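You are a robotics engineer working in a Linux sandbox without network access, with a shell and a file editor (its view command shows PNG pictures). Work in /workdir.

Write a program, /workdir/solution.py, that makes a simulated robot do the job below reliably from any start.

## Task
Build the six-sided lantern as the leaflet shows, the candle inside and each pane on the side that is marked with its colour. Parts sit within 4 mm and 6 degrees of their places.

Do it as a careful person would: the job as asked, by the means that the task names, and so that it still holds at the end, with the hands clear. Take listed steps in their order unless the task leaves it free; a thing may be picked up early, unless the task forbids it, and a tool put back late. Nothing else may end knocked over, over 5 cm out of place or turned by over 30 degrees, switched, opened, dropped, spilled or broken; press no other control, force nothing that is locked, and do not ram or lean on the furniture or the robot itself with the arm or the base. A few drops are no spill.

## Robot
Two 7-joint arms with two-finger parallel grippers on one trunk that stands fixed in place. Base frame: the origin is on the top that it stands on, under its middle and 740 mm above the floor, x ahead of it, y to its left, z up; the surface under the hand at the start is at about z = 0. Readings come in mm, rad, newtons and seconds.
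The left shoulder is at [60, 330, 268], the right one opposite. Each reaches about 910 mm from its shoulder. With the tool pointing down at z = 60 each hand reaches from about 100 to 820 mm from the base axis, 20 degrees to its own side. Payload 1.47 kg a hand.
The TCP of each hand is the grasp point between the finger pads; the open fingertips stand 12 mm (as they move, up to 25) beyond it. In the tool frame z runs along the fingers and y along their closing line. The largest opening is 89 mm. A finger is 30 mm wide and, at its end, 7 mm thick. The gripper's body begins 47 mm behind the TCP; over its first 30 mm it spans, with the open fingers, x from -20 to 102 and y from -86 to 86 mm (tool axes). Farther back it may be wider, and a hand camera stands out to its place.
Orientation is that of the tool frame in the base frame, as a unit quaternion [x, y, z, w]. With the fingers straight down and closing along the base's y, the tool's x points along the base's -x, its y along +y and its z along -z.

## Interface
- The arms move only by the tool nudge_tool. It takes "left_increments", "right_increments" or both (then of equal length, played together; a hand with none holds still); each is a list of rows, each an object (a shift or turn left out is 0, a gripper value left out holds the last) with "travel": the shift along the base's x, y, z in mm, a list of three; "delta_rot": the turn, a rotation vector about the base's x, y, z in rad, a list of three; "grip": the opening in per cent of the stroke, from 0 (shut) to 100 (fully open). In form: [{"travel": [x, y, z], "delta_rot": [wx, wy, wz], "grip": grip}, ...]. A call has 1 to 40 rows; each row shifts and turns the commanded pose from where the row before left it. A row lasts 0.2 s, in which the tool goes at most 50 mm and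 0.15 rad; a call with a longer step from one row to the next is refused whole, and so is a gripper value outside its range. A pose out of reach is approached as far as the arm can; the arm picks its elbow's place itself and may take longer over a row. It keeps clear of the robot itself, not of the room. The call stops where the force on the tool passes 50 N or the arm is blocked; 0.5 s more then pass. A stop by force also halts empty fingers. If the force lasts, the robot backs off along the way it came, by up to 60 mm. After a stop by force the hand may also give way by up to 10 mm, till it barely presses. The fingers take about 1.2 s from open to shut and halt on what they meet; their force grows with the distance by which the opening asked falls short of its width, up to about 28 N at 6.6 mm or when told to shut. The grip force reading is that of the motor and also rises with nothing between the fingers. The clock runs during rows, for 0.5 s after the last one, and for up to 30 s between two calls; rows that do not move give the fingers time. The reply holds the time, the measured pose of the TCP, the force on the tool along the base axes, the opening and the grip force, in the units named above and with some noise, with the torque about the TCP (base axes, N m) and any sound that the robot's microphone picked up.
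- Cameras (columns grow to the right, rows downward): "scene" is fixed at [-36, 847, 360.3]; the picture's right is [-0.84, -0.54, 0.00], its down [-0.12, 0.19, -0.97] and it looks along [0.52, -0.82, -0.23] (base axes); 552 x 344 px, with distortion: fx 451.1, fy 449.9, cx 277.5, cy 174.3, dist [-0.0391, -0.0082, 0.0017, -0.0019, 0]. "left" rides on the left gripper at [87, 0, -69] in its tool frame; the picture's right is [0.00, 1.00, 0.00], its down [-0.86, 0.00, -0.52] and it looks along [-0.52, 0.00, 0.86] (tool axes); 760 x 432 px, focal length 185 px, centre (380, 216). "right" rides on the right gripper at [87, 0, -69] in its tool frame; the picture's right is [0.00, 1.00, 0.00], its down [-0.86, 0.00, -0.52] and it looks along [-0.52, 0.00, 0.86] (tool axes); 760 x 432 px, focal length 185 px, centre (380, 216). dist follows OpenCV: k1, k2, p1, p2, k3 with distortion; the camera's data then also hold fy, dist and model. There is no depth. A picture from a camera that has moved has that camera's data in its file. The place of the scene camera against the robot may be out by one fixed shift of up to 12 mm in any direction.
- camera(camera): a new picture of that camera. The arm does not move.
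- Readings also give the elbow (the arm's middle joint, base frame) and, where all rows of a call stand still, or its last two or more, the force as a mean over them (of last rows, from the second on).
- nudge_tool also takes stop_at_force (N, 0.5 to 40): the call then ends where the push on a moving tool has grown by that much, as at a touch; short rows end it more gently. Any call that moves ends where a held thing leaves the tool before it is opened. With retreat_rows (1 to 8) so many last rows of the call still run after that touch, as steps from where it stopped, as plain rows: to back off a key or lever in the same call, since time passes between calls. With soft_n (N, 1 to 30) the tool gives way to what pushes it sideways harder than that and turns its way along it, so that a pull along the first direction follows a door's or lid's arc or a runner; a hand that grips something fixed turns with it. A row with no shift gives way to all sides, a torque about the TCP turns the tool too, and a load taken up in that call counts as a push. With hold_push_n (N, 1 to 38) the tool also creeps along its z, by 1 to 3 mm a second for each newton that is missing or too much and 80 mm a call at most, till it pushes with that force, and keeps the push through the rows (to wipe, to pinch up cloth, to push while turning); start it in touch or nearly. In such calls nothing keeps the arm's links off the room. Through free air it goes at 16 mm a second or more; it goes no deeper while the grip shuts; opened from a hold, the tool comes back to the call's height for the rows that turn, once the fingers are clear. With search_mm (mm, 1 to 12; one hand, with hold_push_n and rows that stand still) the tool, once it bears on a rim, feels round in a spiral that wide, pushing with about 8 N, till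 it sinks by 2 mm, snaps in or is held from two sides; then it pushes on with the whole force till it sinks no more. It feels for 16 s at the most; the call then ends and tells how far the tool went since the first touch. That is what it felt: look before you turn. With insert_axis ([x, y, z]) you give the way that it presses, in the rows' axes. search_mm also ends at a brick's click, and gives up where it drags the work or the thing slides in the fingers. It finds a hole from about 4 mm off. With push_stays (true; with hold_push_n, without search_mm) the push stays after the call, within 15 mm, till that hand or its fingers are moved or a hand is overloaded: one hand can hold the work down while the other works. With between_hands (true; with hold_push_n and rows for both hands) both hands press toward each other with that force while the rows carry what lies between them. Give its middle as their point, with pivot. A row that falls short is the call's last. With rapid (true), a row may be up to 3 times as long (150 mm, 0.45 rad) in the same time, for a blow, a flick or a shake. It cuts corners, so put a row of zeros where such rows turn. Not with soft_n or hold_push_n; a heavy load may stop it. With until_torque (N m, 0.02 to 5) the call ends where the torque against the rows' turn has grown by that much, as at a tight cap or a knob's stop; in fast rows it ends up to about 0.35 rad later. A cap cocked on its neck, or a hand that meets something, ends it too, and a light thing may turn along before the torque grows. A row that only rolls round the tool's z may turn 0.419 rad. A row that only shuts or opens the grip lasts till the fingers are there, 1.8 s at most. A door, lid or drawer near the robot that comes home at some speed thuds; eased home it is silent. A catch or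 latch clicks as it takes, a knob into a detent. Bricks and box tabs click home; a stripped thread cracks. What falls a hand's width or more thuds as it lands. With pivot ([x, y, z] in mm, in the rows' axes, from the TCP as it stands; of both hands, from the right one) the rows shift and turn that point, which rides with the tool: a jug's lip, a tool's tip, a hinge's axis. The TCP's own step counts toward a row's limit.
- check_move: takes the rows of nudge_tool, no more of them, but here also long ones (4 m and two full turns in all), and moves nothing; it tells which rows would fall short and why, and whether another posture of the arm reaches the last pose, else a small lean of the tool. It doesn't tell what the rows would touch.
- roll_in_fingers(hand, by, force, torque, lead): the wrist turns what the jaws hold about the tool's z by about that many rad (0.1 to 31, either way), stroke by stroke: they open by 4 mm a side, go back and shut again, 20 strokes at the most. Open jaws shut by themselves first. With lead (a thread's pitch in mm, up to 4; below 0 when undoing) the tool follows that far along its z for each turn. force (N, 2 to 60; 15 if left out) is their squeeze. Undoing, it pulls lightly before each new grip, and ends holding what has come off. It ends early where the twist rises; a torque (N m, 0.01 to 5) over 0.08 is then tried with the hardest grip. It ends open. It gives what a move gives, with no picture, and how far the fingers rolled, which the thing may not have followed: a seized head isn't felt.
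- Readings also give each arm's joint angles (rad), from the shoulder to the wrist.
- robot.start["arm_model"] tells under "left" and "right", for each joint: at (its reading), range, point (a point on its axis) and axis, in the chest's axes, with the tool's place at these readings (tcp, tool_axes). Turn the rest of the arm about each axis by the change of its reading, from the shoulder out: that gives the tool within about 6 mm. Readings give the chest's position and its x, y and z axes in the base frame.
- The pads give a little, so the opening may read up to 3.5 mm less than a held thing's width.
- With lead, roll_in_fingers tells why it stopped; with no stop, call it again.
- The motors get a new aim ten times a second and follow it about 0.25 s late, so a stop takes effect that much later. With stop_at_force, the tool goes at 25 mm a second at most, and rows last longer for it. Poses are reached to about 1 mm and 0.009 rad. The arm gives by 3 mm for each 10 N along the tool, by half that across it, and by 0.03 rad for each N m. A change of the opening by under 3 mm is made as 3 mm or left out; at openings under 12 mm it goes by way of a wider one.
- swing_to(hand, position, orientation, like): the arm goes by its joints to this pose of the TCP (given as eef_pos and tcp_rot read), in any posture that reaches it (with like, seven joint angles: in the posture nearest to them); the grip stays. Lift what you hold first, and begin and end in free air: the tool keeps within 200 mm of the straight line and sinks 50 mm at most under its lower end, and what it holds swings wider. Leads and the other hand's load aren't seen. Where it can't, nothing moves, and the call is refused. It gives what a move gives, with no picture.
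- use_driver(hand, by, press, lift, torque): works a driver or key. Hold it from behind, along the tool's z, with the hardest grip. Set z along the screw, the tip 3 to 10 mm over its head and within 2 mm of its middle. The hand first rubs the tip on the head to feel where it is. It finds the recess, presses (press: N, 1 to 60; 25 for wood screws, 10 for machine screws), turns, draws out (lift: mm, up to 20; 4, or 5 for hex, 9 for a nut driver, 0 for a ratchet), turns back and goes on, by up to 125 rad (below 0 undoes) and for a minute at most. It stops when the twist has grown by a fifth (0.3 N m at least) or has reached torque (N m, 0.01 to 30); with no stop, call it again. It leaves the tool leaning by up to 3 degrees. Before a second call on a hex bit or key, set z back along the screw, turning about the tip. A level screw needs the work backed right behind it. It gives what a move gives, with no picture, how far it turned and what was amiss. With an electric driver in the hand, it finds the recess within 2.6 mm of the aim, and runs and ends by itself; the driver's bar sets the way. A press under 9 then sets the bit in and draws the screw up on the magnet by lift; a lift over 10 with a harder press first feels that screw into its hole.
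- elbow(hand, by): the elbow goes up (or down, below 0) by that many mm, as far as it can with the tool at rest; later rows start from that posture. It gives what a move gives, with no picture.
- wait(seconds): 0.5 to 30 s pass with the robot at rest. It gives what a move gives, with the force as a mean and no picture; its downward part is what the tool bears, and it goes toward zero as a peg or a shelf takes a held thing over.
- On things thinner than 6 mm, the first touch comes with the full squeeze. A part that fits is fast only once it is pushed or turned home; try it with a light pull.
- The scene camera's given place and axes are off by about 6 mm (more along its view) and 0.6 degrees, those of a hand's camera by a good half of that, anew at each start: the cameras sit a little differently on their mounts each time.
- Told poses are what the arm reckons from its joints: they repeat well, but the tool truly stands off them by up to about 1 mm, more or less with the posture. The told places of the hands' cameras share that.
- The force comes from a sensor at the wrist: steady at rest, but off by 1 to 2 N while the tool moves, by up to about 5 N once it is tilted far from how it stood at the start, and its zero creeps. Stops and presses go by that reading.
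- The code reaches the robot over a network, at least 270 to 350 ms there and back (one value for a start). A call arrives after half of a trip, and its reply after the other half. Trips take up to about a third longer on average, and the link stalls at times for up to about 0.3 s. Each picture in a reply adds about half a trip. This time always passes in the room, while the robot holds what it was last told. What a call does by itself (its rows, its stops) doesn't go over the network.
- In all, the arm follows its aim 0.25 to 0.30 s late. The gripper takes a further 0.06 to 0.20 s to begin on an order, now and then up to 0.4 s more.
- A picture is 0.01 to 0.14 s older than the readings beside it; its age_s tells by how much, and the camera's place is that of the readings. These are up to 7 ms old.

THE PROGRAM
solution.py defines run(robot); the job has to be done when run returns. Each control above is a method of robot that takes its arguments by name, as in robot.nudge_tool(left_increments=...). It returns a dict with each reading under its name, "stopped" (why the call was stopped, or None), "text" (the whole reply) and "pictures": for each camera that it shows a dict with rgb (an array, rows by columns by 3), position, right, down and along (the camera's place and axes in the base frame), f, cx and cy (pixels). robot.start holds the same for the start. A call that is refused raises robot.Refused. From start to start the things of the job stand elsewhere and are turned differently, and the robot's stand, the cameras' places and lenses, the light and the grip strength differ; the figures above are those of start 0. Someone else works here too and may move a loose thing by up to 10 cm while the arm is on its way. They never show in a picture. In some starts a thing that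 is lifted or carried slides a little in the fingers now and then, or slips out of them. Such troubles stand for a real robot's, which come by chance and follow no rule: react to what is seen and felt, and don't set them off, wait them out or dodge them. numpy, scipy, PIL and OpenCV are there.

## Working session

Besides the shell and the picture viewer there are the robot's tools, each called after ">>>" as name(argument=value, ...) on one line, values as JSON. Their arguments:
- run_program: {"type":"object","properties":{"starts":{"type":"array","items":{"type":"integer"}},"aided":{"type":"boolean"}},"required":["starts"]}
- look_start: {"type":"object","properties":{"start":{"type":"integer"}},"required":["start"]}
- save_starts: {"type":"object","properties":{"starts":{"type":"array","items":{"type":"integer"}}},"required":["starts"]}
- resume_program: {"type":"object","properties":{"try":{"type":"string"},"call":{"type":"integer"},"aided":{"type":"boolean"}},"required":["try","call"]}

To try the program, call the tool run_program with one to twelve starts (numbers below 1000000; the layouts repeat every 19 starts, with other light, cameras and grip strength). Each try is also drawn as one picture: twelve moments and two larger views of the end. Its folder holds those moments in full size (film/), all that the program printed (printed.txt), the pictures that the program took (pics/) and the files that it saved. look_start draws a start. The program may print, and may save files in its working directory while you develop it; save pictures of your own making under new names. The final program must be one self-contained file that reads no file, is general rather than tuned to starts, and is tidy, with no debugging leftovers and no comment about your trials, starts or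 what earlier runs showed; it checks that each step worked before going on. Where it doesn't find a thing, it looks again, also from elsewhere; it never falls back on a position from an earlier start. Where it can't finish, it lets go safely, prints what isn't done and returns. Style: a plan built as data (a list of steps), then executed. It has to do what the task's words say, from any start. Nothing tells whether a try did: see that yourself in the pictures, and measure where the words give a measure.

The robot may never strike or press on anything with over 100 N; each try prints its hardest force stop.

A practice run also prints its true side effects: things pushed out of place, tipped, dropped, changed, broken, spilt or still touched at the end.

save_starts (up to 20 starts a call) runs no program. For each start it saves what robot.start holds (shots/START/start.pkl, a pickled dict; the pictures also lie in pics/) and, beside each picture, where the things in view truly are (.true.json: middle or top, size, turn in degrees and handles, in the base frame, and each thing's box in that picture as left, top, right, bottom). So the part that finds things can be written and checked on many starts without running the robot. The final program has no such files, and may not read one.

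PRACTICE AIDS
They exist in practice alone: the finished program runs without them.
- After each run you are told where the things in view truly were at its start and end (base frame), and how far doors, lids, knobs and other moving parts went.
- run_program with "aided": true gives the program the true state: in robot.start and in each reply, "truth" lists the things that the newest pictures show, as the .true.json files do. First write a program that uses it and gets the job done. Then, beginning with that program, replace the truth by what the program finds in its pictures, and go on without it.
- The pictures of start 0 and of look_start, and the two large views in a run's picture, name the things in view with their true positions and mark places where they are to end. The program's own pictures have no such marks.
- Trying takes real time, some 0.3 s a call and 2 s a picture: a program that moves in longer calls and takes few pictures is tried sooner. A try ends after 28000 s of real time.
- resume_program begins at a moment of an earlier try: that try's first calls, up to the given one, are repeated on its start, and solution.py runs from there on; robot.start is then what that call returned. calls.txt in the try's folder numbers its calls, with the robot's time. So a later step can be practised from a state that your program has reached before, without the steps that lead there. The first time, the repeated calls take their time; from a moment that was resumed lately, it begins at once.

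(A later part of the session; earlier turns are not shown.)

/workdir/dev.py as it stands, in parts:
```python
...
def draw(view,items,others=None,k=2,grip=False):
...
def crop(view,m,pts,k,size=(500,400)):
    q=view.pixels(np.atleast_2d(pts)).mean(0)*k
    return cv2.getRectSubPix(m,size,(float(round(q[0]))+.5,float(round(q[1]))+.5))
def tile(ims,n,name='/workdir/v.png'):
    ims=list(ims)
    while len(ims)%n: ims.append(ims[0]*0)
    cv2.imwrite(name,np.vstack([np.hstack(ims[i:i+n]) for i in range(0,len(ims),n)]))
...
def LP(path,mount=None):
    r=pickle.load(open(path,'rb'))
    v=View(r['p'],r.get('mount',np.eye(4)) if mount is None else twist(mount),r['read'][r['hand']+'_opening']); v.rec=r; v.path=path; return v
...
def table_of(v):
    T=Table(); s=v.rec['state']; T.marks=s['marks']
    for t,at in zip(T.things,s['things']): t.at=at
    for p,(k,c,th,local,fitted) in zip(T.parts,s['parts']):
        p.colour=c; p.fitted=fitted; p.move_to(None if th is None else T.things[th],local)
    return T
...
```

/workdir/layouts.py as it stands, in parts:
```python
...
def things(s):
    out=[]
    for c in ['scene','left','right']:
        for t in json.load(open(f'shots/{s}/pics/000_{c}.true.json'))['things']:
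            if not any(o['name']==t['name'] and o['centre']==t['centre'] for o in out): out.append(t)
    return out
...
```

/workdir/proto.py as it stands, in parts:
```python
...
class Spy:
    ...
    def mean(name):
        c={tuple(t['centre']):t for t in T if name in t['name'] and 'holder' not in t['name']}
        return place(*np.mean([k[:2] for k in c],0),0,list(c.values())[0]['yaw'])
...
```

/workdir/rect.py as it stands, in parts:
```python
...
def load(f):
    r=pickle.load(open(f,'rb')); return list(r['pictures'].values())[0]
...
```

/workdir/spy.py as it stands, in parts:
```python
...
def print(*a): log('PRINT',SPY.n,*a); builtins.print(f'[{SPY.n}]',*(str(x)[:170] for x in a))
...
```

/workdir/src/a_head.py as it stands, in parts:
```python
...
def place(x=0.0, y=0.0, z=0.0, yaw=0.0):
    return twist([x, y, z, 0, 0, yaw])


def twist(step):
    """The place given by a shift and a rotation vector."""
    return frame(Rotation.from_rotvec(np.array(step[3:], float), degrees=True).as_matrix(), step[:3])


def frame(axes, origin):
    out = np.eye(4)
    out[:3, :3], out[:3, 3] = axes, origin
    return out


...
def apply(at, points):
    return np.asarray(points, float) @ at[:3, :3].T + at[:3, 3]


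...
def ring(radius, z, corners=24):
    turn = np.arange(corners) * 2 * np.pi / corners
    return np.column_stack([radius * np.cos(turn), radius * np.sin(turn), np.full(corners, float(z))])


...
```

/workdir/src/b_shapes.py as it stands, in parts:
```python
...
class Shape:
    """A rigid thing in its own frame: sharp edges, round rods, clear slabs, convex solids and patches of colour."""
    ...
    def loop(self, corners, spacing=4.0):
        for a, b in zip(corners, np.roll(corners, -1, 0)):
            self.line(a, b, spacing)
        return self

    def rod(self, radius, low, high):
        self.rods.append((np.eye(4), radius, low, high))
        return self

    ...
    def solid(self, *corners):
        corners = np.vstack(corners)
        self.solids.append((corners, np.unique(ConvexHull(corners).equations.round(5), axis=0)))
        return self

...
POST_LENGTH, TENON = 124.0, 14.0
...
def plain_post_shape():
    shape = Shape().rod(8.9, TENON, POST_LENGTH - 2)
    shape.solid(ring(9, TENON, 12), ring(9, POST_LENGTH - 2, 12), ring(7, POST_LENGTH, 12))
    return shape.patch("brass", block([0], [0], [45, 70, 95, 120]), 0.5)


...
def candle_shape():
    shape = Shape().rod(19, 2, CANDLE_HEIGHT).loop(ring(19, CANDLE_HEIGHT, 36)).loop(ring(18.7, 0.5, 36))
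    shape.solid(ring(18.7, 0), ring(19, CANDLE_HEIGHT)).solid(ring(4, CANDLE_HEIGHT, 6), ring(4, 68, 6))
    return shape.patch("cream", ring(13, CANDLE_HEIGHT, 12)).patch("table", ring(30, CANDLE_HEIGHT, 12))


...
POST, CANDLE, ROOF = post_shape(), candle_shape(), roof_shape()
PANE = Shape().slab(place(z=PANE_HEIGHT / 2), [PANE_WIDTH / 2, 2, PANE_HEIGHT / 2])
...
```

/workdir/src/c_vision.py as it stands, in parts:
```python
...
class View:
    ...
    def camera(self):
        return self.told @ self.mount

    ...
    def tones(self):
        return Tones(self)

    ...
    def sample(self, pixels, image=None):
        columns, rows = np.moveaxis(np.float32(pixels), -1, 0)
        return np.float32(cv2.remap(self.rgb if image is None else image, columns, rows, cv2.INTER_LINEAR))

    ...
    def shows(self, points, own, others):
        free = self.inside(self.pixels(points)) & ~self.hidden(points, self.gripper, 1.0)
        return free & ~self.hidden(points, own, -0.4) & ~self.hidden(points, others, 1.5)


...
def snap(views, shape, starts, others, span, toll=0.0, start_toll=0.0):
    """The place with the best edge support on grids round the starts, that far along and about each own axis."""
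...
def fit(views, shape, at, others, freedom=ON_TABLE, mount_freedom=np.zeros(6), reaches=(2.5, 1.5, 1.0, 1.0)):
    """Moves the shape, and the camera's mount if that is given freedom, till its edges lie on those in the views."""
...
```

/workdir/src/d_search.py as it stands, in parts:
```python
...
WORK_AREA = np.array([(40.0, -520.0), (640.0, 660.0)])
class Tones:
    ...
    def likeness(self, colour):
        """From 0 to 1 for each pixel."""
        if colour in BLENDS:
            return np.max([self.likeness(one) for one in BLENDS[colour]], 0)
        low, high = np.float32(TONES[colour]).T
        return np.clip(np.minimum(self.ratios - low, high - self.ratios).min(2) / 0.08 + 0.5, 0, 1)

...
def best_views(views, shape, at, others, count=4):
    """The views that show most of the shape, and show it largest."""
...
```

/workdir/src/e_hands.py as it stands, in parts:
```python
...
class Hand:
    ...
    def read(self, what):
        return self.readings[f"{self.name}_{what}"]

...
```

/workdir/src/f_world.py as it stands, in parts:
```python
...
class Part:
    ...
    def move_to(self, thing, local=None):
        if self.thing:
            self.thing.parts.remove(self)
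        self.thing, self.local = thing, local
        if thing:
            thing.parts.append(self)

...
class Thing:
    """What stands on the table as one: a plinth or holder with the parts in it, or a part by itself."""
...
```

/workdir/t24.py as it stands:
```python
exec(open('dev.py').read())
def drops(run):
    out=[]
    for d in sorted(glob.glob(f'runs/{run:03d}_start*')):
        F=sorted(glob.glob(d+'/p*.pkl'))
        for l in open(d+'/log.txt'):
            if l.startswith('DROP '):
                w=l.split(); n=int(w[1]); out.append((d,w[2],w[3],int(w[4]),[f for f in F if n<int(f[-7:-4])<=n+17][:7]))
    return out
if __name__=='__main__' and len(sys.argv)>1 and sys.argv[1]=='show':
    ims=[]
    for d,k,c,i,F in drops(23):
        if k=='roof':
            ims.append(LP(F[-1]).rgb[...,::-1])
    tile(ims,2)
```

View /workdir/v.png

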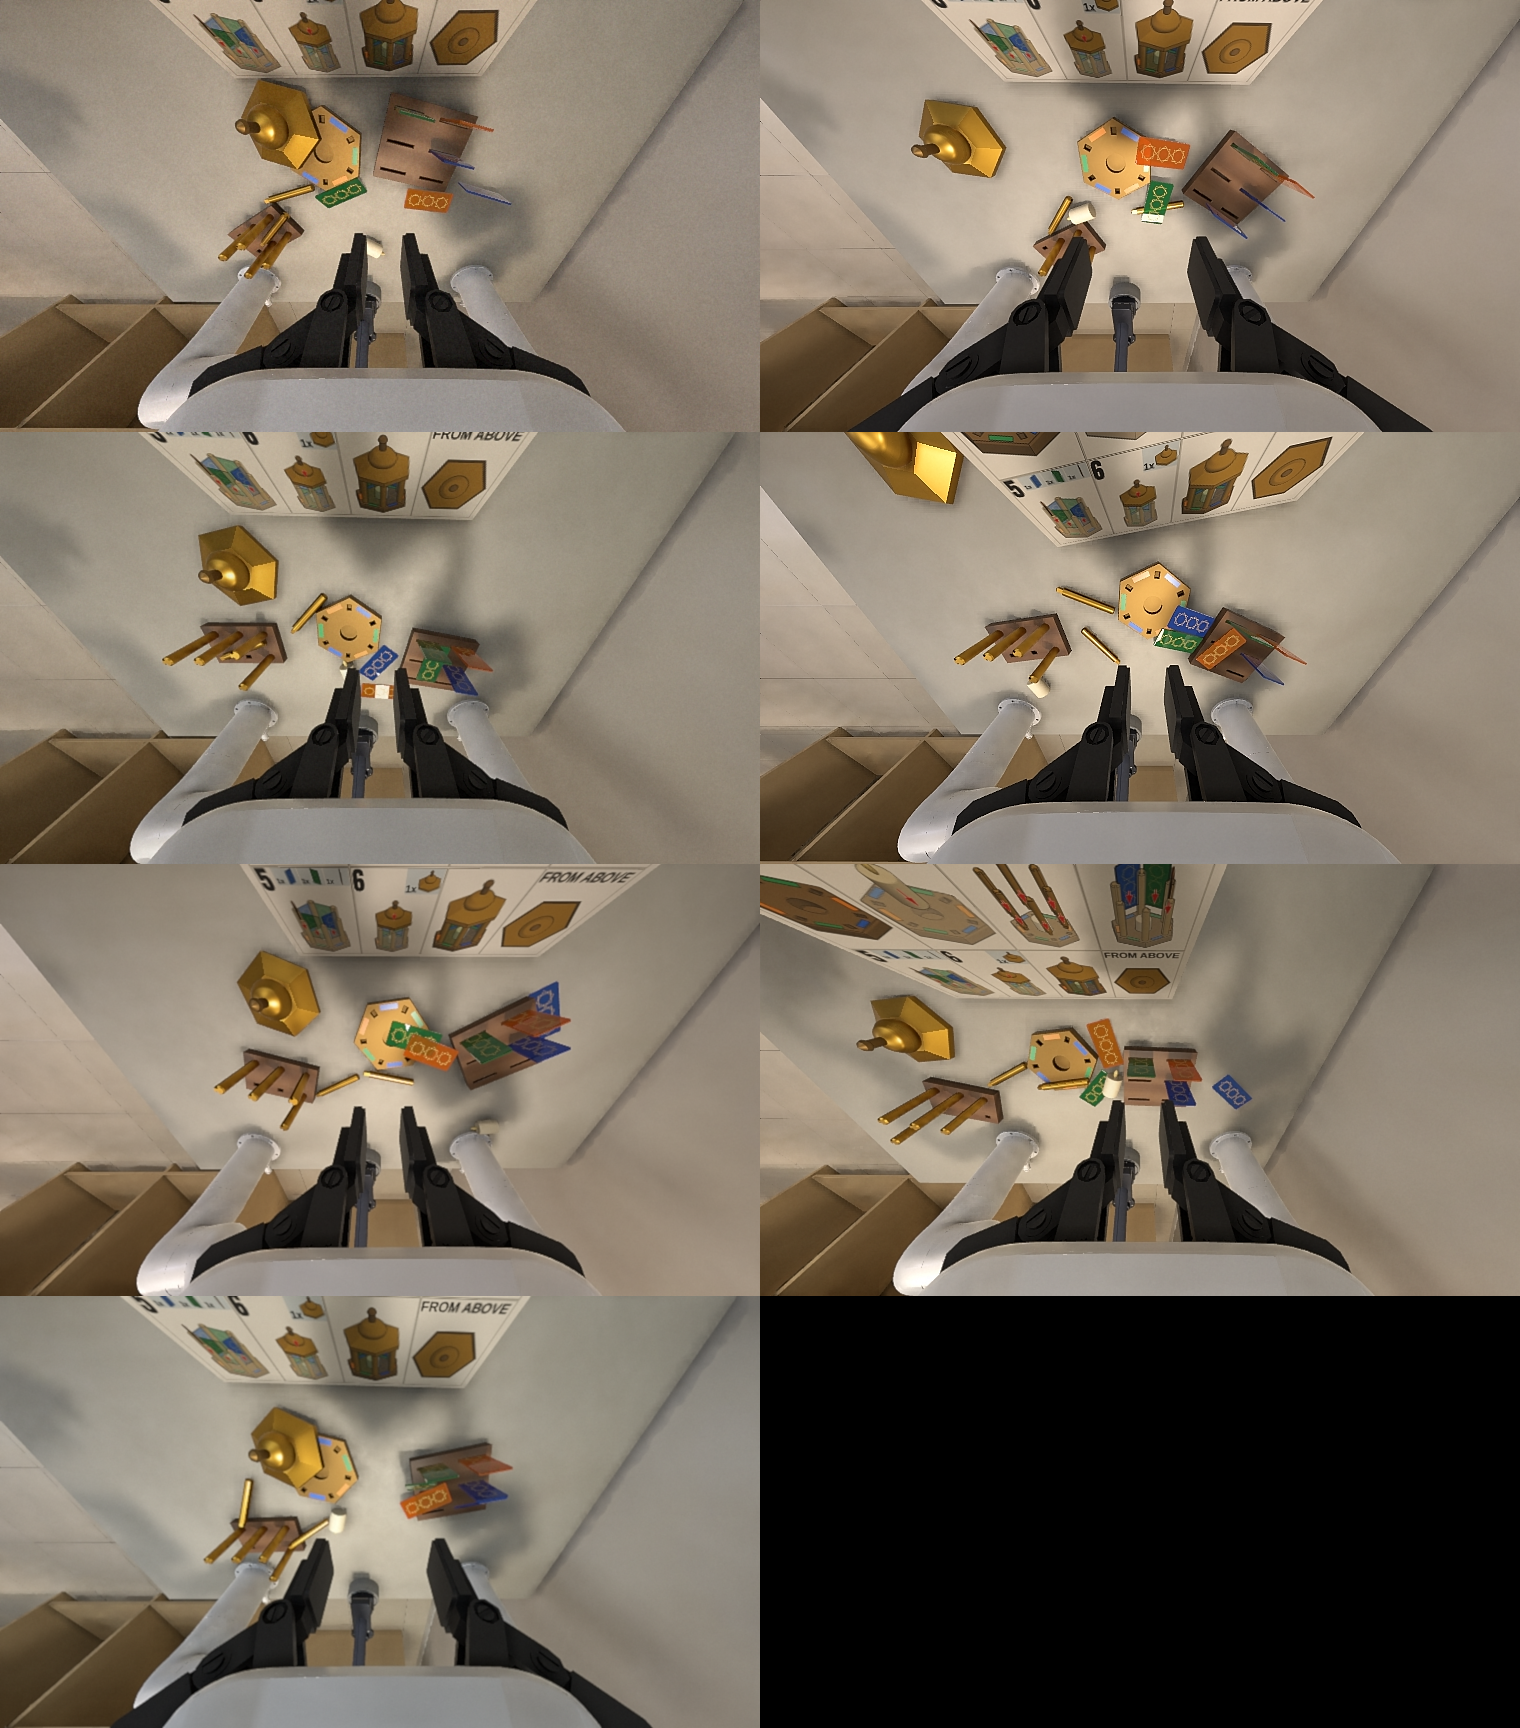

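```bash
cd /workdir && cat > t25.py <<'EOF'
exec(open('t24.py').read())
KEY=dict(post='post',pane='pane',candle='votive',roof='roof')
def stray_truth(F,k,c,prev):
    T=[t for f in F for t in pickle.load(open(f,'rb'))['truth'] if t['name'].endswith(KEY[k]) and (c=='None' or t['name'].startswith(c))]
    T=[t for t in T if all(np.linalg.norm(np.subtract(t['centre'],p))>12 for p in prev)]
    return max(T,key=lambda t:t['tilt']) if T else None
def cases(run=23):
    prev={}
    for d,k,c,i,F in drops(run):
        t=stray_truth(F,k,c,prev.get((d,k,c),[]))
        if t: prev.setdefault((d,k,c),[]).append(t['centre'])
        yield d,k,c,i,F,t
if len(sys.argv)>1 and sys.argv[1]=='tones':
    ims=[]
    for d,k,c,i,F,t in cases():
        if k!=sys.argv[2]: continue
        V=[LP(f) for f in F]; p=np.array([t['centre']],float)
        V=sorted([v for v in V if v.shows(p,Shape(),Shape()).all()],key=lambda v:np.linalg.norm(v.camera[:3,3]-p))[:1]
        for v in V:
            m=cv2.resize(v.rgb[...,::-1],None,fx=2.5,fy=2.5,interpolation=cv2.INTER_CUBIC)
            L=v.tones.likeness(dict(post='brass',candle='cream',roof='brass').get(k,c)); L=cv2.resize(np.uint8(255*np.dstack([L]*3)),None,fx=2.5,fy=2.5)
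            ims+=[crop(v,m,p,2.5,(220,220)),crop(v,L,p,2.5,(220,220))]
    tile(ims,8)
EOF
python3 t25.py tones post
```

```text
(no output)
```

View /workdir/v.png

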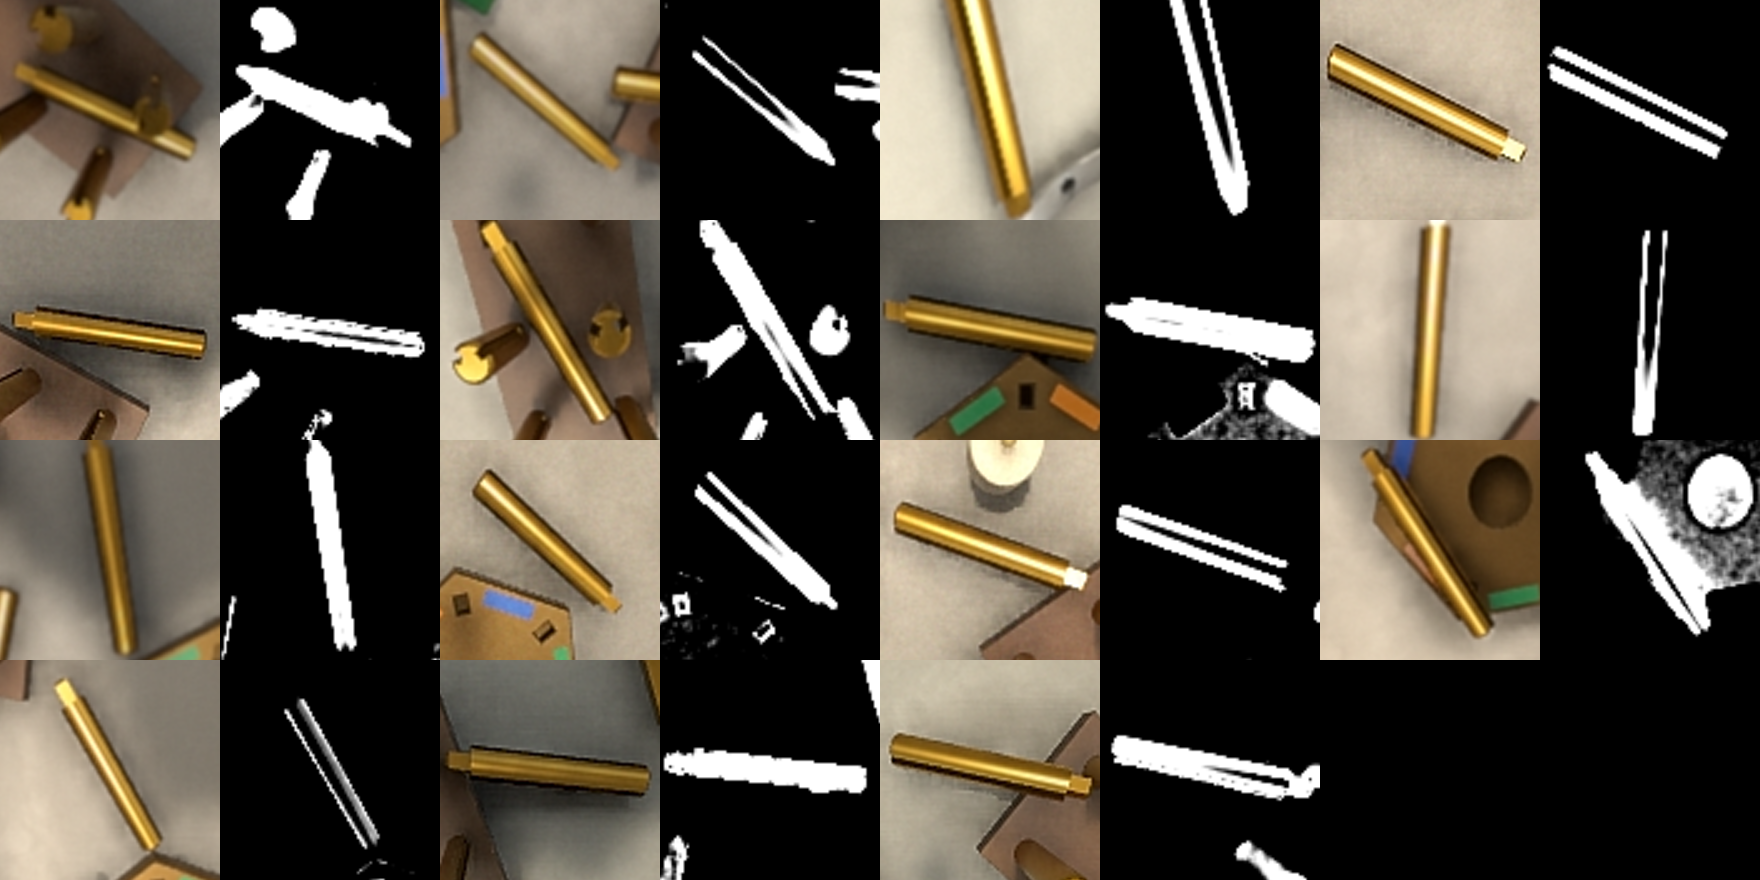

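```bash
cd /workdir && cat > loose.py <<'EOF'
from scipy.ndimage import gaussian_filter
def lying_post_shape():
    """A post whose turn about its own axis is not known."""
    shape = plain_post_shape().rod(5, 0, TENON).solid(ring(5, 0, 12), ring(5, TENON, 12))
    return shape.loop(ring(5, 0, 12)).loop(ring(8.9, TENON, 16)).loop(ring(9, POST_LENGTH - 1.8, 16))
ROUGH=dict(post=lying_post_shape(),pane=PANE,candle=CANDLE,roof=ROOF)
def tone_of(part): return part.colour or dict(post='brass',roof='brass',candle='cream')[part.kind.name]

def filling(shape, random, count=80):
    """Points strewn through a shape."""
    corners = np.vstack([corners for corners, _ in shape.solids])
    points = random.uniform(corners.min(0), corners.max(0), (12 * count, 3))
    inside = [(points @ faces[:, :3].T + faces[:, 3] < 0).all(1) for _, faces in shape.solids]
    return points[np.any(inside, 0)][:count]

def unexplained(view, tone, known):
    votes = 2 * cv2.morphologyEx(view.tones.likeness(tone), cv2.MORPH_CLOSE, np.ones((5, 5))) - 1
    for other in sorted(known, key=lambda other: tone_of(other) == tone):
        cover = np.zeros(votes.shape, np.uint8)
        for corners, _ in other.kind.standing.solids:
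            outline = cv2.convexHull(np.int32(view.pixels(apply(other.at, corners)).round()))
            cv2.fillConvexPoly(cover, outline, 1)
        cover = cv2.dilate(cover, np.ones((3, 3))) > 0
        votes[cover] = np.maximum(votes[cover], 0) * (tone_of(other) != tone)
    return votes * view.tones.clear

def blobs(views, maps, area, count=5, cell=8.0):
    grid = np.stack(np.meshgrid(*(np.arange(low, high, cell) for low, high in area.T), np.arange(4, 120, cell), indexing="ij"), -1)
    rows = grid.reshape(len(grid), -1, 3)
    votes = sum(view.sample(view.pixels(rows), votes) for view, votes in zip(views, maps)).reshape(grid.shape[:3])
    votes = gaussian_filter(np.maximum(votes, 0) ** 2, 1.5, mode="reflect")
    for _ in range(count):
        spot = grid[np.unravel_index(votes.argmax(), votes.shape)]
        votes[np.linalg.norm(grid - spot, axis=3) < 40] = -1
        yield spot

def fill_blob(views, maps, shape, spot):
    random = np.random.default_rng(0)
    points = filling(shape, random)
    middle = points.mean(0)
    turns = Rotation.from_quat(random.normal(size=(3000, 4)))
    spots = random.normal(spot, 10, (3000, 3))
    for size in np.geomspace(1, 0.05, 12):
        cloud = spots[:, None] + (points - middle) @ turns.inv().as_matrix()
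        sunk = np.maximum(-cloud[..., 2].min(1), 0)[:, None] * [0, 0, 1]
        spots, cloud, merit = spots + sunk, cloud + sunk[:, None], 0
        for view, votes in zip(views, maps):
            pixels = view.pixels(cloud)
            spread = pixels - pixels.mean(1, keepdims=True)
            merit = merit + view.sample(pixels, votes).mean(1) * np.sqrt(abs(np.linalg.det(spread.transpose(0, 2, 1) @ spread)))/len(points)
        best = np.argsort(-merit)[:12].repeat(40)
        at = frame(turns[best[0]].as_matrix(), spots[best[0]]) @ place(*-middle)
        turns = turns[best] * Rotation.from_rotvec(random.normal(0, 0.3 * size, (len(best), 3)))
        spots = random.normal(spots[best], 10 * size)
    return at, merit.max()
EOF
cat > t26.py <<'EOF'
exec(open('t25.py').read()); exec(open('loose.py').read())
import time
MID=dict(post=62,pane=54,candle=34,roof=51)
ims=[]; found_before={}
for d,k,c,i,F,t in cases():
    if len(sys.argv)>1 and k not in sys.argv[1:]: continue
    if not t: continue
    V=[LP(f) for f in F]; T=table_of(V[0]); part=T.parts[i]; t0=time.time()
    ground=Thing('ground',Shape(),0); ground.at=np.eye(4); T.things.append(ground)
    for j,at in found_before.get(d,{}).items(): T.parts[j].move_to(ground,at)
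    known=[p for p in T.parts if p.thing]
    maps=[unexplained(v,tone_of(part),known) for v in V]
    shape=ROUGH[k]; others=T.shape(); res=[]
    for spot in blobs(V,maps,np.array([(-20.,-520),(660,660)])):
        at,merit=fill_blob(V,maps,shape,spot)
        L=dict(post=124,pane=108,candle=50,roof=60)[k]
        for a in (at,at@place(z=L)@twist([0,0,0,180,0,0]))[:1 if k in('pane','roof') else 2]:
            B=best_views(V,shape,a,others,4)
            a=snap(B,shape,[a],others,[0,0,8,0,0,25*(k=='roof')])
            f=fit(B,shape,a,others,np.array([5,5,5,5,5,5*(k in('pane','roof'))]),reaches=(4,2.5,1.5,1,1))
            res.append((f,merit,np.linalg.norm(apply(f.at,[0,0,MID[k]])-t['centre'])))
    top=max(r[1] for r in res)
    res.sort(key=lambda r:-(r[0].share+0.5*r[1]/max(top,1)))
    f,merit,err=res[0]
    print(d[9:],k,c,t['centre'],t['tilt'],'err %.1f tilt %.0f s %.2f n %d m %.0f'%(err,np.degrees(np.arccos(f.at[2,2])),f.share,f.count,merit),'| next',[(round(r[0].share,2),round(r[1]),round(r[2])) for r in res[1:4]],'%.1fs'%(time.time()-t0))
    if err<8: found_before.setdefault(d,{})[i]=f.at
    v=best_views(V,shape,f.at,others,1)[0]
    ims.append(crop(v,draw(v,[(shape,f.at)],others,2.5),apply(f.at,[0,0,MID[k]]),2.5,(240,240)))
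tile(ims,7)
EOF
python3 t26.py 2>&1 | sed 's/np.float64//g'
```

```text
start0 post None [268.0, 213.0, 31.0] 90 err 518.7 tilt 35 s 0.36 n 252 m 462 | next [((0.35), 459, 516), ((0.33), 462, 524), ((0.63), 182, 2)] 2.4s
start0 pane blue [365.0, -273.0, 26.0] 90 err 1.8 tilt 91 s 0.98 n 328 m 82 | next [((0.5), 236, 431), ((0.5), 226, 440), ((0.46), -99, 345)] 2.2s
start0 pane green [357.0, 41.0, 13.0] 90 err 1.8 tilt 91 s 0.99 n 272 m 667 | next [((0.99), 666, 2), ((0.99), 663, 2), ((0.99), 657, 2)] 2.3s
start0 pane orange [334.0, -160.0, 2.0] 90 err 2.6 tilt 89 s 0.98 n 300 m 696 | next [((0.98), 698, 3), ((0.97), 697, 3), ((0.98), 666, 3)] 2.2s
start0 post None [355.0, 163.0, 9.0] 90 err 411.9 tilt 151 s 0.35 n 257 m 577 | next [((0.34), 552, 422), ((0.31), 577, 418), ((0.31), 552, 431)] 2.4s
start0 candle None [198.0, -30.0, 19.0] 90 err 1.5 tilt 87 s 0.82 n 278 m 229 | next [((0.67), 229, 18), ((0.07), 307, 133), ((0.09), 298, 138)] 2.8s
start0 roof None [499.0, 142.0, 65.0] 12 err 1.7 tilt 11 s 0.94 n 594 m 2288 | next [((0.94), 2286, 2), ((0.94), 2284, 2), ((0.94), 2287, 2)] 2.3s
start1 post None [15.0, 218.0, 9.0] 90 err 2.7 tilt 91 s 0.79 n 343 m 83 | next [((0.73), 83, 14), ((0.38), 249, 647), ((0.37), 249, 647)] 2.5s
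start1 pane blue [263.0, 67.0, 24.0] 90 err 2.2 tilt 91 s 0.97 n 176 m 824 | next [((0.96), 824, 1), ((0.96), 819, 2), ((0.96), 816, 2)] 2.4s
start1 pane green [318.0, 51.0, 15.0] 87 err 2.2 tilt 94 s 0.94 n 220 m 824 | next [((0.94), 823, 2), ((0.94), 815, 2), ((0.94), 815, 2)] 2.2s
start1 pane orange [333.0, -52.0, 2.0] 90 err 2.1 tilt 91 s 0.94 n 322 m 699 | next [((0.93), 712, 2), ((0.93), 708, 2), ((0.93), 707, 2)] 2.2s
start3 post None [318.0, -91.0, 9.0] 90 err 0.9 tilt 90 s 0.90 n 363 m 186 | next [((0.85), 186, 1), ((0.38), 498, 291), ((0.37), 498, 290)] 2.6s
start3 pane blue [309.0, -242.0, 50.0] 90 err 2.7 tilt 90 s 0.78 n 184 m 142 | next [((0.53), 278, 381), ((0.52), 284, 391), ((0.41), -88, 243)] 2.2s
start3 pane green [337.0, -63.0, 21.0] 92 err 2.6 tilt 93 s 0.93 n 312 m 912 | next [((0.93), 906, 3), ((0.93), 909, 3), ((0.93), 906, 3)] 2.2s
start3 pane orange [446.0, -97.0, 17.0] 74 err 2.0 tilt 106 s 0.96 n 322 m 982 | next [((0.96), 981, 2), ((0.96), 973, 2), ((0.96), 982, 2)] 2.2s
start3 post None [296.0, 143.0, 9.0] 90 err 3.1 tilt 90 s 0.92 n 353 m 203 | next [((0.85), 203, 3), ((0.38), 406, 400), ((0.4), 388, 408)] 2.7s
start3 candle None [308.0, 93.0, 19.0] 90 err 17.4 tilt 99 s 0.86 n 282 m 242 | next [((0.85), 242, 17), ((0.84), 236, 18), ((0.83), 242, 2)] 2.4s
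start3 roof None [469.0, 295.0, 51.0] 0 err 4.6 tilt 5 s 0.97 n 594 m 2311 | next [((0.97), 2307, 5), ((0.97), 2308, 5), ((0.97), 2297, 5)] 2.2s
start4 post None [309.0, 265.0, 31.0] 90 err 455.9 tilt 57 s 0.38 n 349 m 498 | next [((0.34), 498, 455), ((0.37), 437, 458), ((0.37), 433, 458)] 2.4s
start4 pane blue [299.0, 9.0, 24.0] 90 err 1.2 tilt 91 s 0.95 n 248 m 930 | next [((0.94), 937, 1), ((0.86), 934, 2), ((0.84), 935, 1)] 2.1s
start4 pane green [267.0, -184.0, 28.0] 88 err 2.2 tilt 97 s 1.00 n 107 m 732 | next [((0.99), 731, 2), ((0.99), 731, 2), ((0.99), 726, 2)] 2.0s
start4 pane orange [191.0, -32.0, 2.0] 90 err 1.1 tilt 89 s 0.98 n 328 m 573 | next [((0.98), 552, 1), ((0.98), 550, 1), ((0.97), 509, 1)] 2.2s
start4 post None [388.0, 106.0, 9.0] 90 err 1.0 tilt 88 s 0.88 n 343 m 225 | next [((0.65), 225, 2), ((0.62), 151, 266), ((0.28), 416, 294)] 2.4s
start4 candle None [241.0, 27.0, 19.0] 90 err 117.9 tilt 102 s 0.11 n 269 m 374 | next [((0.1), 374, 113), ((0.11), 366, 104), ((0.09), 369, 105)] 2.4s
start4 roof None [480.0, 219.0, 51.0] 0 err 5.9 tilt 6 s 0.90 n 603 m 2292 | next [((0.9), 2297, 6), ((0.9), 2295, 6), ((0.9), 2290, 6)] 2.2s
start6 post None [302.0, 48.0, 9.0] 90 err 449.1 tilt 40 s 0.33 n 292 m 397 | next [((0.33), 392, 448), ((0.34), 364, 446), ((0.29), 397, 440)] 2.4s
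start6 pane blue [352.0, -149.0, 19.0] 70 err 2.5 tilt 70 s 0.98 n 310 m 821 | next [((0.98), 820, 3), ((0.98), 811, 3), ((0.97), 820, 3)] 2.0s
start6 pane green [319.0, -134.0, 15.0] 100 err 2.9 tilt 100 s 0.97 n 154 m 750 | next [((0.97), 737, 3), ((0.97), 736, 7), ((0.97), 737, 3)] 2.0s
start6 pane orange [303.0, -233.0, 26.0] 90 err 6.3 tilt 90 s 1.00 n 109 m 966 | next [((1.0), 960, 7), ((0.95), 964, 4), ((0.92), 967, 3)] 2.2s
start6 post None [416.0, 68.0, 9.0] 90 err 301.9 tilt 112 s 0.54 n 263 m 246 | next [((0.49), 248, 305), ((0.5), 243, 308), ((0.49), 248, 303)] 2.3s
start6 candle None [189.0, 234.0, 19.0] 90 err 268.8 tilt 98 s 0.10 n 272 m 544 | next [((0.06), 544, 273), ((0.07), 432, 275), ((0.07), 432, 286)] 2.3s
start6 roof None [649.0, 302.0, 51.0] 0 err 45.7 tilt 127 s 0.40 n 215 m 2309 | next [((0.36), 2401, 55), ((0.33), 2391, 55), ((0.33), 2398, 52)] 1.9s
start7 post None [313.0, -69.0, 9.0] 90 err 228.1 tilt 165 s 0.54 n 48 m 233 | next [((0.33), 405, 316), ((0.32), 405, 316), ((0.37), 310, 363)] 2.4s
start7 pane blue [459.0, -387.0, 2.0] 90 err 5.3 tilt 91 s 0.94 n 185 m 809 | next [((0.94), 772, 6), ((0.94), 770, 6), ((0.94), 769, 6)] 2.1s
start7 pane green [413.0, -119.0, 24.0] 90 err 3.3 tilt 89 s 0.92 n 279 m 947 | next [((0.92), 960, 3), ((0.91), 948, 3), ((0.91), 946, 3)] 2.0s
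start7 pane orange [383.0, -157.0, 28.0] 90 err 4.0 tilt 91 s 0.91 n 308 m 872 | next [((0.9), 871, 4), ((0.9), 871, 4), ((0.9), 872, 4)] 2.0s
start7 post None [289.0, 62.0, 18.0] 99 err 241.3 tilt 93 s 0.54 n 212 m 293 | next [((0.52), 294, 237), ((0.43), 347, 461), ((0.5), 294, 241)] 2.4s
start7 candle None [156.0, -337.0, 19.0] 90 err 324.3 tilt 82 s 0.13 n 303 m 279 | next [((0.12), 279, 307), ((0.13), 270, 296), ((0.13), 270, 315)] 2.3s
start7 roof None [491.0, 143.0, 51.0] 0 err 1.3 tilt 1 s 0.95 n 602 m 2147 | next [((0.94), 2148, 1), ((0.94), 2148, 1), ((0.94), 2147, 1)] 2.2s
start8 post None [298.0, 127.0, 31.0] 90 err 5.2 tilt 91 s 0.76 n 332 m 220 | next [((0.76), 220, 5), ((0.75), 220, 2), ((0.75), 220, 1)] 2.2s
start8 pane blue [301.0, -63.0, 78.0] 5 err 317.3 tilt 160 s 0.61 n 201 m 290 | next [((0.62), 281, 320), ((0.52), 256, 285), ((0.61), 14, 203)] 2.0s
start8 pane orange [374.0, 23.0, 15.0] 97 err 2.3 tilt 81 s 0.91 n 321 m 761 | next [((0.91), 761, 2), ((0.91), 760, 2), ((0.91), 759, 2)] 1.9s
start8 post None [313.0, 271.0, 9.0] 90 err 13.0 tilt 93 s 0.88 n 336 m 111 | next [((0.87), 111, 2), ((0.57), 225, 261), ((0.56), 227, 261)] 2.1s
start8 candle None [302.0, 15.0, 23.0] 91 err 160.8 tilt 68 s 0.12 n 292 m 394 | next [((0.11), 394, 162), ((0.18), 295, 125), ((0.17), 295, 126)] 2.2s
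start8 roof None [417.0, 427.0, 51.0] 0 err 2.2 tilt 1 s 0.81 n 593 m 2029 | next [((0.8), 2030, 2), ((0.75), 2029, 8), ((0.75), 2033, 8)] 2.0s
start9 post None [327.0, 261.0, 19.0] 100 err 0.7 tilt 99 s 0.92 n 370 m 226 | next [((0.85), 226, 1), ((0.35), 394, 484), ((0.37), 376, 468)] 2.2s
start9 pane blue [364.0, -237.0, 73.0] 26 err 421.0 tilt 53 s 0.37 n 238 m 261 | next [((0.35), 266, 437), ((0.34), 263, 424), ((0.32), 264, 427)] 2.0s
start9 pane green [395.0, -127.0, 73.0] 30 err 2.6 tilt 150 s 0.86 n 275 m 325 | next [((0.79), 324, 3), ((0.45), -85, 390), ((0.16), -146, 99)] 2.0s
start9 pane orange [338.0, -155.0, 26.0] 90 err 3.3 tilt 91 s 0.94 n 249 m 833 | next [((0.94), 834, 3), ((0.94), 834, 3), ((0.93), 834, 3)] 2.0s
start9 post None [243.0, 129.0, 23.0] 104 err 409.7 tilt 93 s 0.32 n 349 m 383 | next [((0.47), 236, 309), ((0.27), 383, 410), ((0.41), 236, 309)] 2.3s
start9 candle None [274.0, 55.0, 19.0] 90 err 136.8 tilt 66 s 0.08 n 263 m 418 | next [((0.08), 418, 127), ((0.05), 355, 91), ((0.03), 364, 99)] 2.2s
start9 roof None [455.0, 137.0, 66.0] 12 err 1.3 tilt 12 s 0.98 n 593 m 2077 | next [((0.98), 2076, 1), ((0.98), 2076, 1), ((0.98), 2075, 1)] 1.9s
```

View /workdir/v.png

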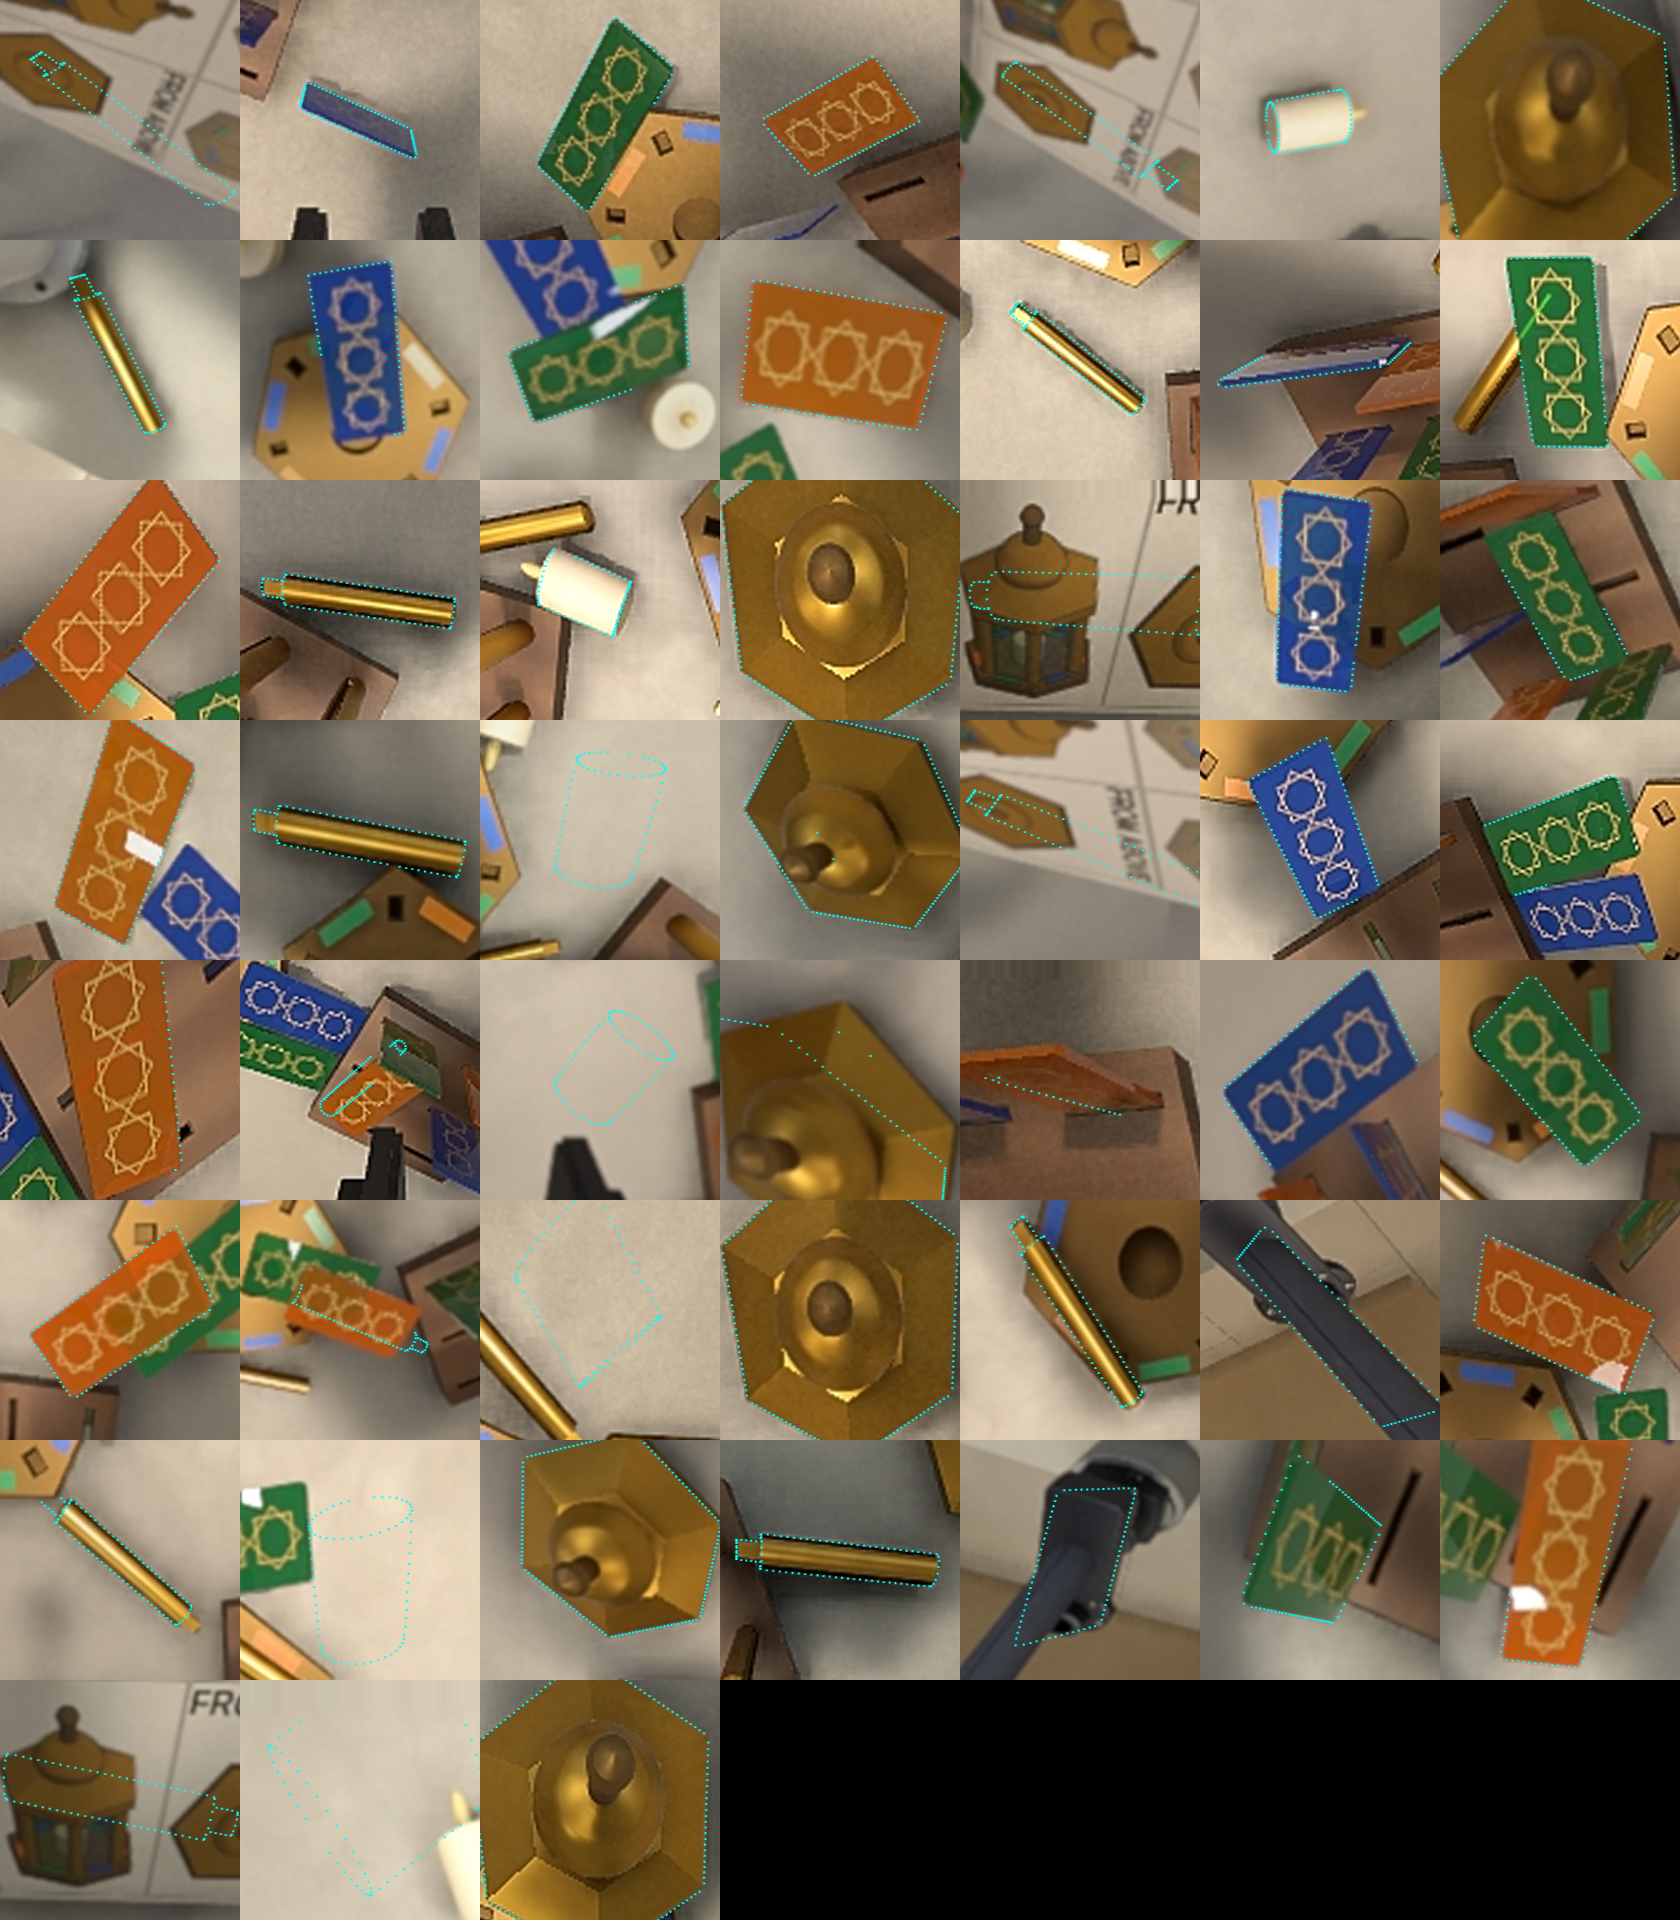

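```bash
cd /workdir && python3 - <<'EOF'
s=open('loose.py').read()
s=s.replace('''def unexplained(view, tone, known):
    votes = 2 * cv2.morphologyEx(view.tones.likeness(tone), cv2.MORPH_CLOSE, np.ones((5, 5))) - 1
''','''def unexplained(view, tone, size, known):
    likeness = cv2.morphologyEx(view.tones.likeness(tone), cv2.MORPH_CLOSE, np.ones((7, 7)))
    votes = 2 * likeness - 0.7 - 1.3 * cv2.blur(likeness, (2 * size, 2 * size)) ** 2
''')
s=s.replace("rod(5, 0, TENON).solid(ring(5, 0, 12), ring(5, TENON, 12))","rod(4.5, 0, TENON).solid(ring(4.5, 0, 12), ring(4.5, TENON, 12))").replace("loop(ring(5, 0, 12))","loop(ring(4.5, 0, 12))")
s=s.replace("candle=CANDLE","candle=candle_shape().rod(3.5, 52, 65)")
open('loose.py','w').write(s)
s=open('t26.py').read()
s=s.replace("tone_of(part),known)","tone_of(part),dict(post=18,pane=60,candle=38,roof=150)[k],known)")
s=s.replace("for spot in blobs(V,maps,np.array([(-20.,-520),(660,660)])):","for spot in [apply(part.home.thing.at@part.home.local,[0,0,MID[k]+8])]+list(blobs(V,maps,WORK_AREA,7)):")
s=s.replace("res.sort(key=lambda r:-(r[0].share+0.5*r[1]/max(top,1)))","res.sort(key=lambda r:-(r[0].share*r[0].count/(r[0].count+25)+0.2*r[1]/max(top,1)))")
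s=s.replace("    print(d[9:]","    if err>4 or k in('post','candle'): print(d[9:]").replace("    ims.append","    if err>4 or k in('post','candle'): ims.append")
s=s.replace("    if not t: continue","    if not t: continue\n    t0=time.time()")
open('t26.py','w').write(s)
EOF
python3 t26.py 2>&1 | sed 's/np.float64//g'
```

```text
start0 post None [268.0, 213.0, 31.0] 90 err 2.9 tilt 89 s 0.74 n 329 m 218 | next [((0.7), 205, 8), ((0.65), 218, 13), ((0.63), 205, 3)] 3.5s
start0 post None [355.0, 163.0, 9.0] 90 err 1.9 tilt 92 s 0.82 n 368 m 164 | next [((0.81), 164, 2), ((0.34), 414, 411), ((0.29), 414, 407)] 3.8s
start0 candle None [198.0, -30.0, 19.0] 90 err 1.5 tilt 87 s 0.82 n 293 m 181 | next [((0.7), 181, 19), ((0.15), 236, 166), ((0.15), 236, 169)] 3.5s
start1 post None [15.0, 218.0, 9.0] 90 err 2.7 tilt 90 s 0.77 n 344 m 166 | next [((0.73), 166, 14), ((0.41), 218, 632), ((0.41), 218, 631)] 4.0s
start3 post None [318.0, -91.0, 9.0] 90 err 0.8 tilt 91 s 0.90 n 362 m 260 | next [((0.89), 260, 1), ((0.85), 260, 1), ((0.85), 253, 13)] 3.7s
start3 post None [296.0, 143.0, 9.0] 90 err 3.1 tilt 90 s 0.93 n 353 m 270 | next [((0.93), 270, 3), ((0.84), 270, 3), ((0.83), 270, 3)] 3.7s
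start3 candle None [308.0, 93.0, 19.0] 90 err 1.9 tilt 82 s 0.83 n 281 m 307 | next [((0.83), 302, 2), ((0.83), 307, 2), ((0.83), 299, 1)] 3.3s
start3 roof None [469.0, 295.0, 51.0] 0 err 4.5 tilt 5 s 0.97 n 594 m 3008 | next [((0.97), 3015, 5), ((0.97), 3014, 5), ((0.97), 3016, 5)] 3.4s
start4 post None [309.0, 265.0, 31.0] 90 err 1.5 tilt 93 s 0.82 n 282 m 203 | next [((0.81), 204, 2), ((0.8), 203, 2), ((0.77), 203, 6)] 3.8s
start4 post None [388.0, 106.0, 9.0] 90 err 2.4 tilt 89 s 0.91 n 342 m 290 | next [((0.9), 296, 2), ((0.88), 295, 2), ((0.8), 295, 13)] 3.6s
start4 candle None [241.0, 27.0, 19.0] 90 err 18.2 tilt 85 s 0.74 n 301 m 239 | next [((0.66), 239, 1), ((0.12), 294, 80), ((0.13), 281, 92)] 3.9s
start4 roof None [480.0, 219.0, 51.0] 0 err 5.9 tilt 6 s 0.90 n 603 m 2971 | next [((0.9), 2972, 6), ((0.9), 2969, 6), ((0.9), 2975, 6)] 3.4s
start6 post None [302.0, 48.0, 9.0] 90 err 5.1 tilt 88 s 0.80 n 356 m 116 | next [((0.79), 116, 13), ((0.33), 367, 435), ((0.33), 367, 427)] 4.0s
start6 pane orange [303.0, -233.0, 26.0] 90 err 4.4 tilt 91 s 0.91 n 141 m 1228 | next [((0.91), 1226, 4), ((0.91), 1225, 5), ((0.91), 1227, 4)] 3.3s
start6 post None [416.0, 68.0, 9.0] 90 err 12.2 tilt 89 s 0.92 n 334 m 273 | next [((0.9), 272, 12), ((0.89), 269, 3), ((0.85), 273, 14)] 3.8s
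start6 candle None [189.0, 234.0, 19.0] 90 err 3.1 tilt 156 s 0.42 n 308 m 10 | next [((0.18), 172, 241), ((0.37), 10, 12), ((0.14), 172, 243)] 3.7s
start6 roof None [649.0, 302.0, 51.0] 0 err 57.8 tilt 50 s 0.46 n 447 m 3415 | next [((0.46), 3408, 60), ((0.41), 3411, 54), ((0.36), 3410, 53)] 3.3s
start7 post None [313.0, -69.0, 9.0] 90 err 1.7 tilt 92 s 0.85 n 363 m 207 | next [((0.83), 207, 2), ((0.77), 212, 12), ((0.74), 212, 11)] 3.7s
start7 pane blue [459.0, -387.0, 2.0] 90 err 5.3 tilt 91 s 0.94 n 185 m 1045 | next [((0.94), 1044, 5), ((0.94), 1012, 6), ((0.94), 1011, 6)] 3.4s
start7 post None [289.0, 62.0, 18.0] 99 err 1.4 tilt 99 s 0.80 n 359 m 243 | next [((0.79), 238, 1), ((0.78), 243, 1), ((0.71), 238, 12)] 3.7s
start7 candle None [156.0, -337.0, 19.0] 90 err 320.4 tilt 96 s 0.21 n 313 m 228 | next [((0.21), 220, 336), ((0.2), 220, 339), ((0.19), 229, 320)] 3.5s
start8 post None [298.0, 127.0, 31.0] 90 err 12.7 tilt 89 s 0.77 n 383 m 271 | next [((0.77), 272, 5), ((0.77), 271, 5), ((0.74), 271, 5)] 3.8s
start8 pane blue [301.0, -63.0, 78.0] 5 err 271.7 tilt 153 s 0.51 n 248 m 383 | next [((0.47), 388, 292), ((0.39), 385, 279), ((0.46), 142, 31)] 3.3s
start8 post None [313.0, 271.0, 9.0] 90 err 13.0 tilt 91 s 0.90 n 328 m 213 | next [((0.9), 214, 13), ((0.86), 214, 2), ((0.85), 213, 2)] 3.3s
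start8 candle None [302.0, 15.0, 23.0] 91 err 3.1 tilt 91 s 0.65 n 260 m 340 | next [((0.64), 340, 19), ((0.33), 426, 211), ((0.32), 426, 224)] 3.6s
start9 post None [327.0, 261.0, 19.0] 100 err 0.7 tilt 100 s 0.92 n 369 m 308 | next [((0.93), 297, 1), ((0.86), 308, 1), ((0.85), 297, 12)] 3.9s
start9 post None [243.0, 129.0, 23.0] 104 err 2.3 tilt 104 s 0.75 n 335 m 232 | next [((0.68), 232, 2), ((0.46), 233, 323), ((0.46), 227, 305)] 3.8s
start9 candle None [274.0, 55.0, 19.0] 90 err 1.6 tilt 84 s 0.75 n 312 m 261 | next [((0.75), 261, 2), ((0.74), 260, 2), ((0.72), 262, 1)] 3.8s
```

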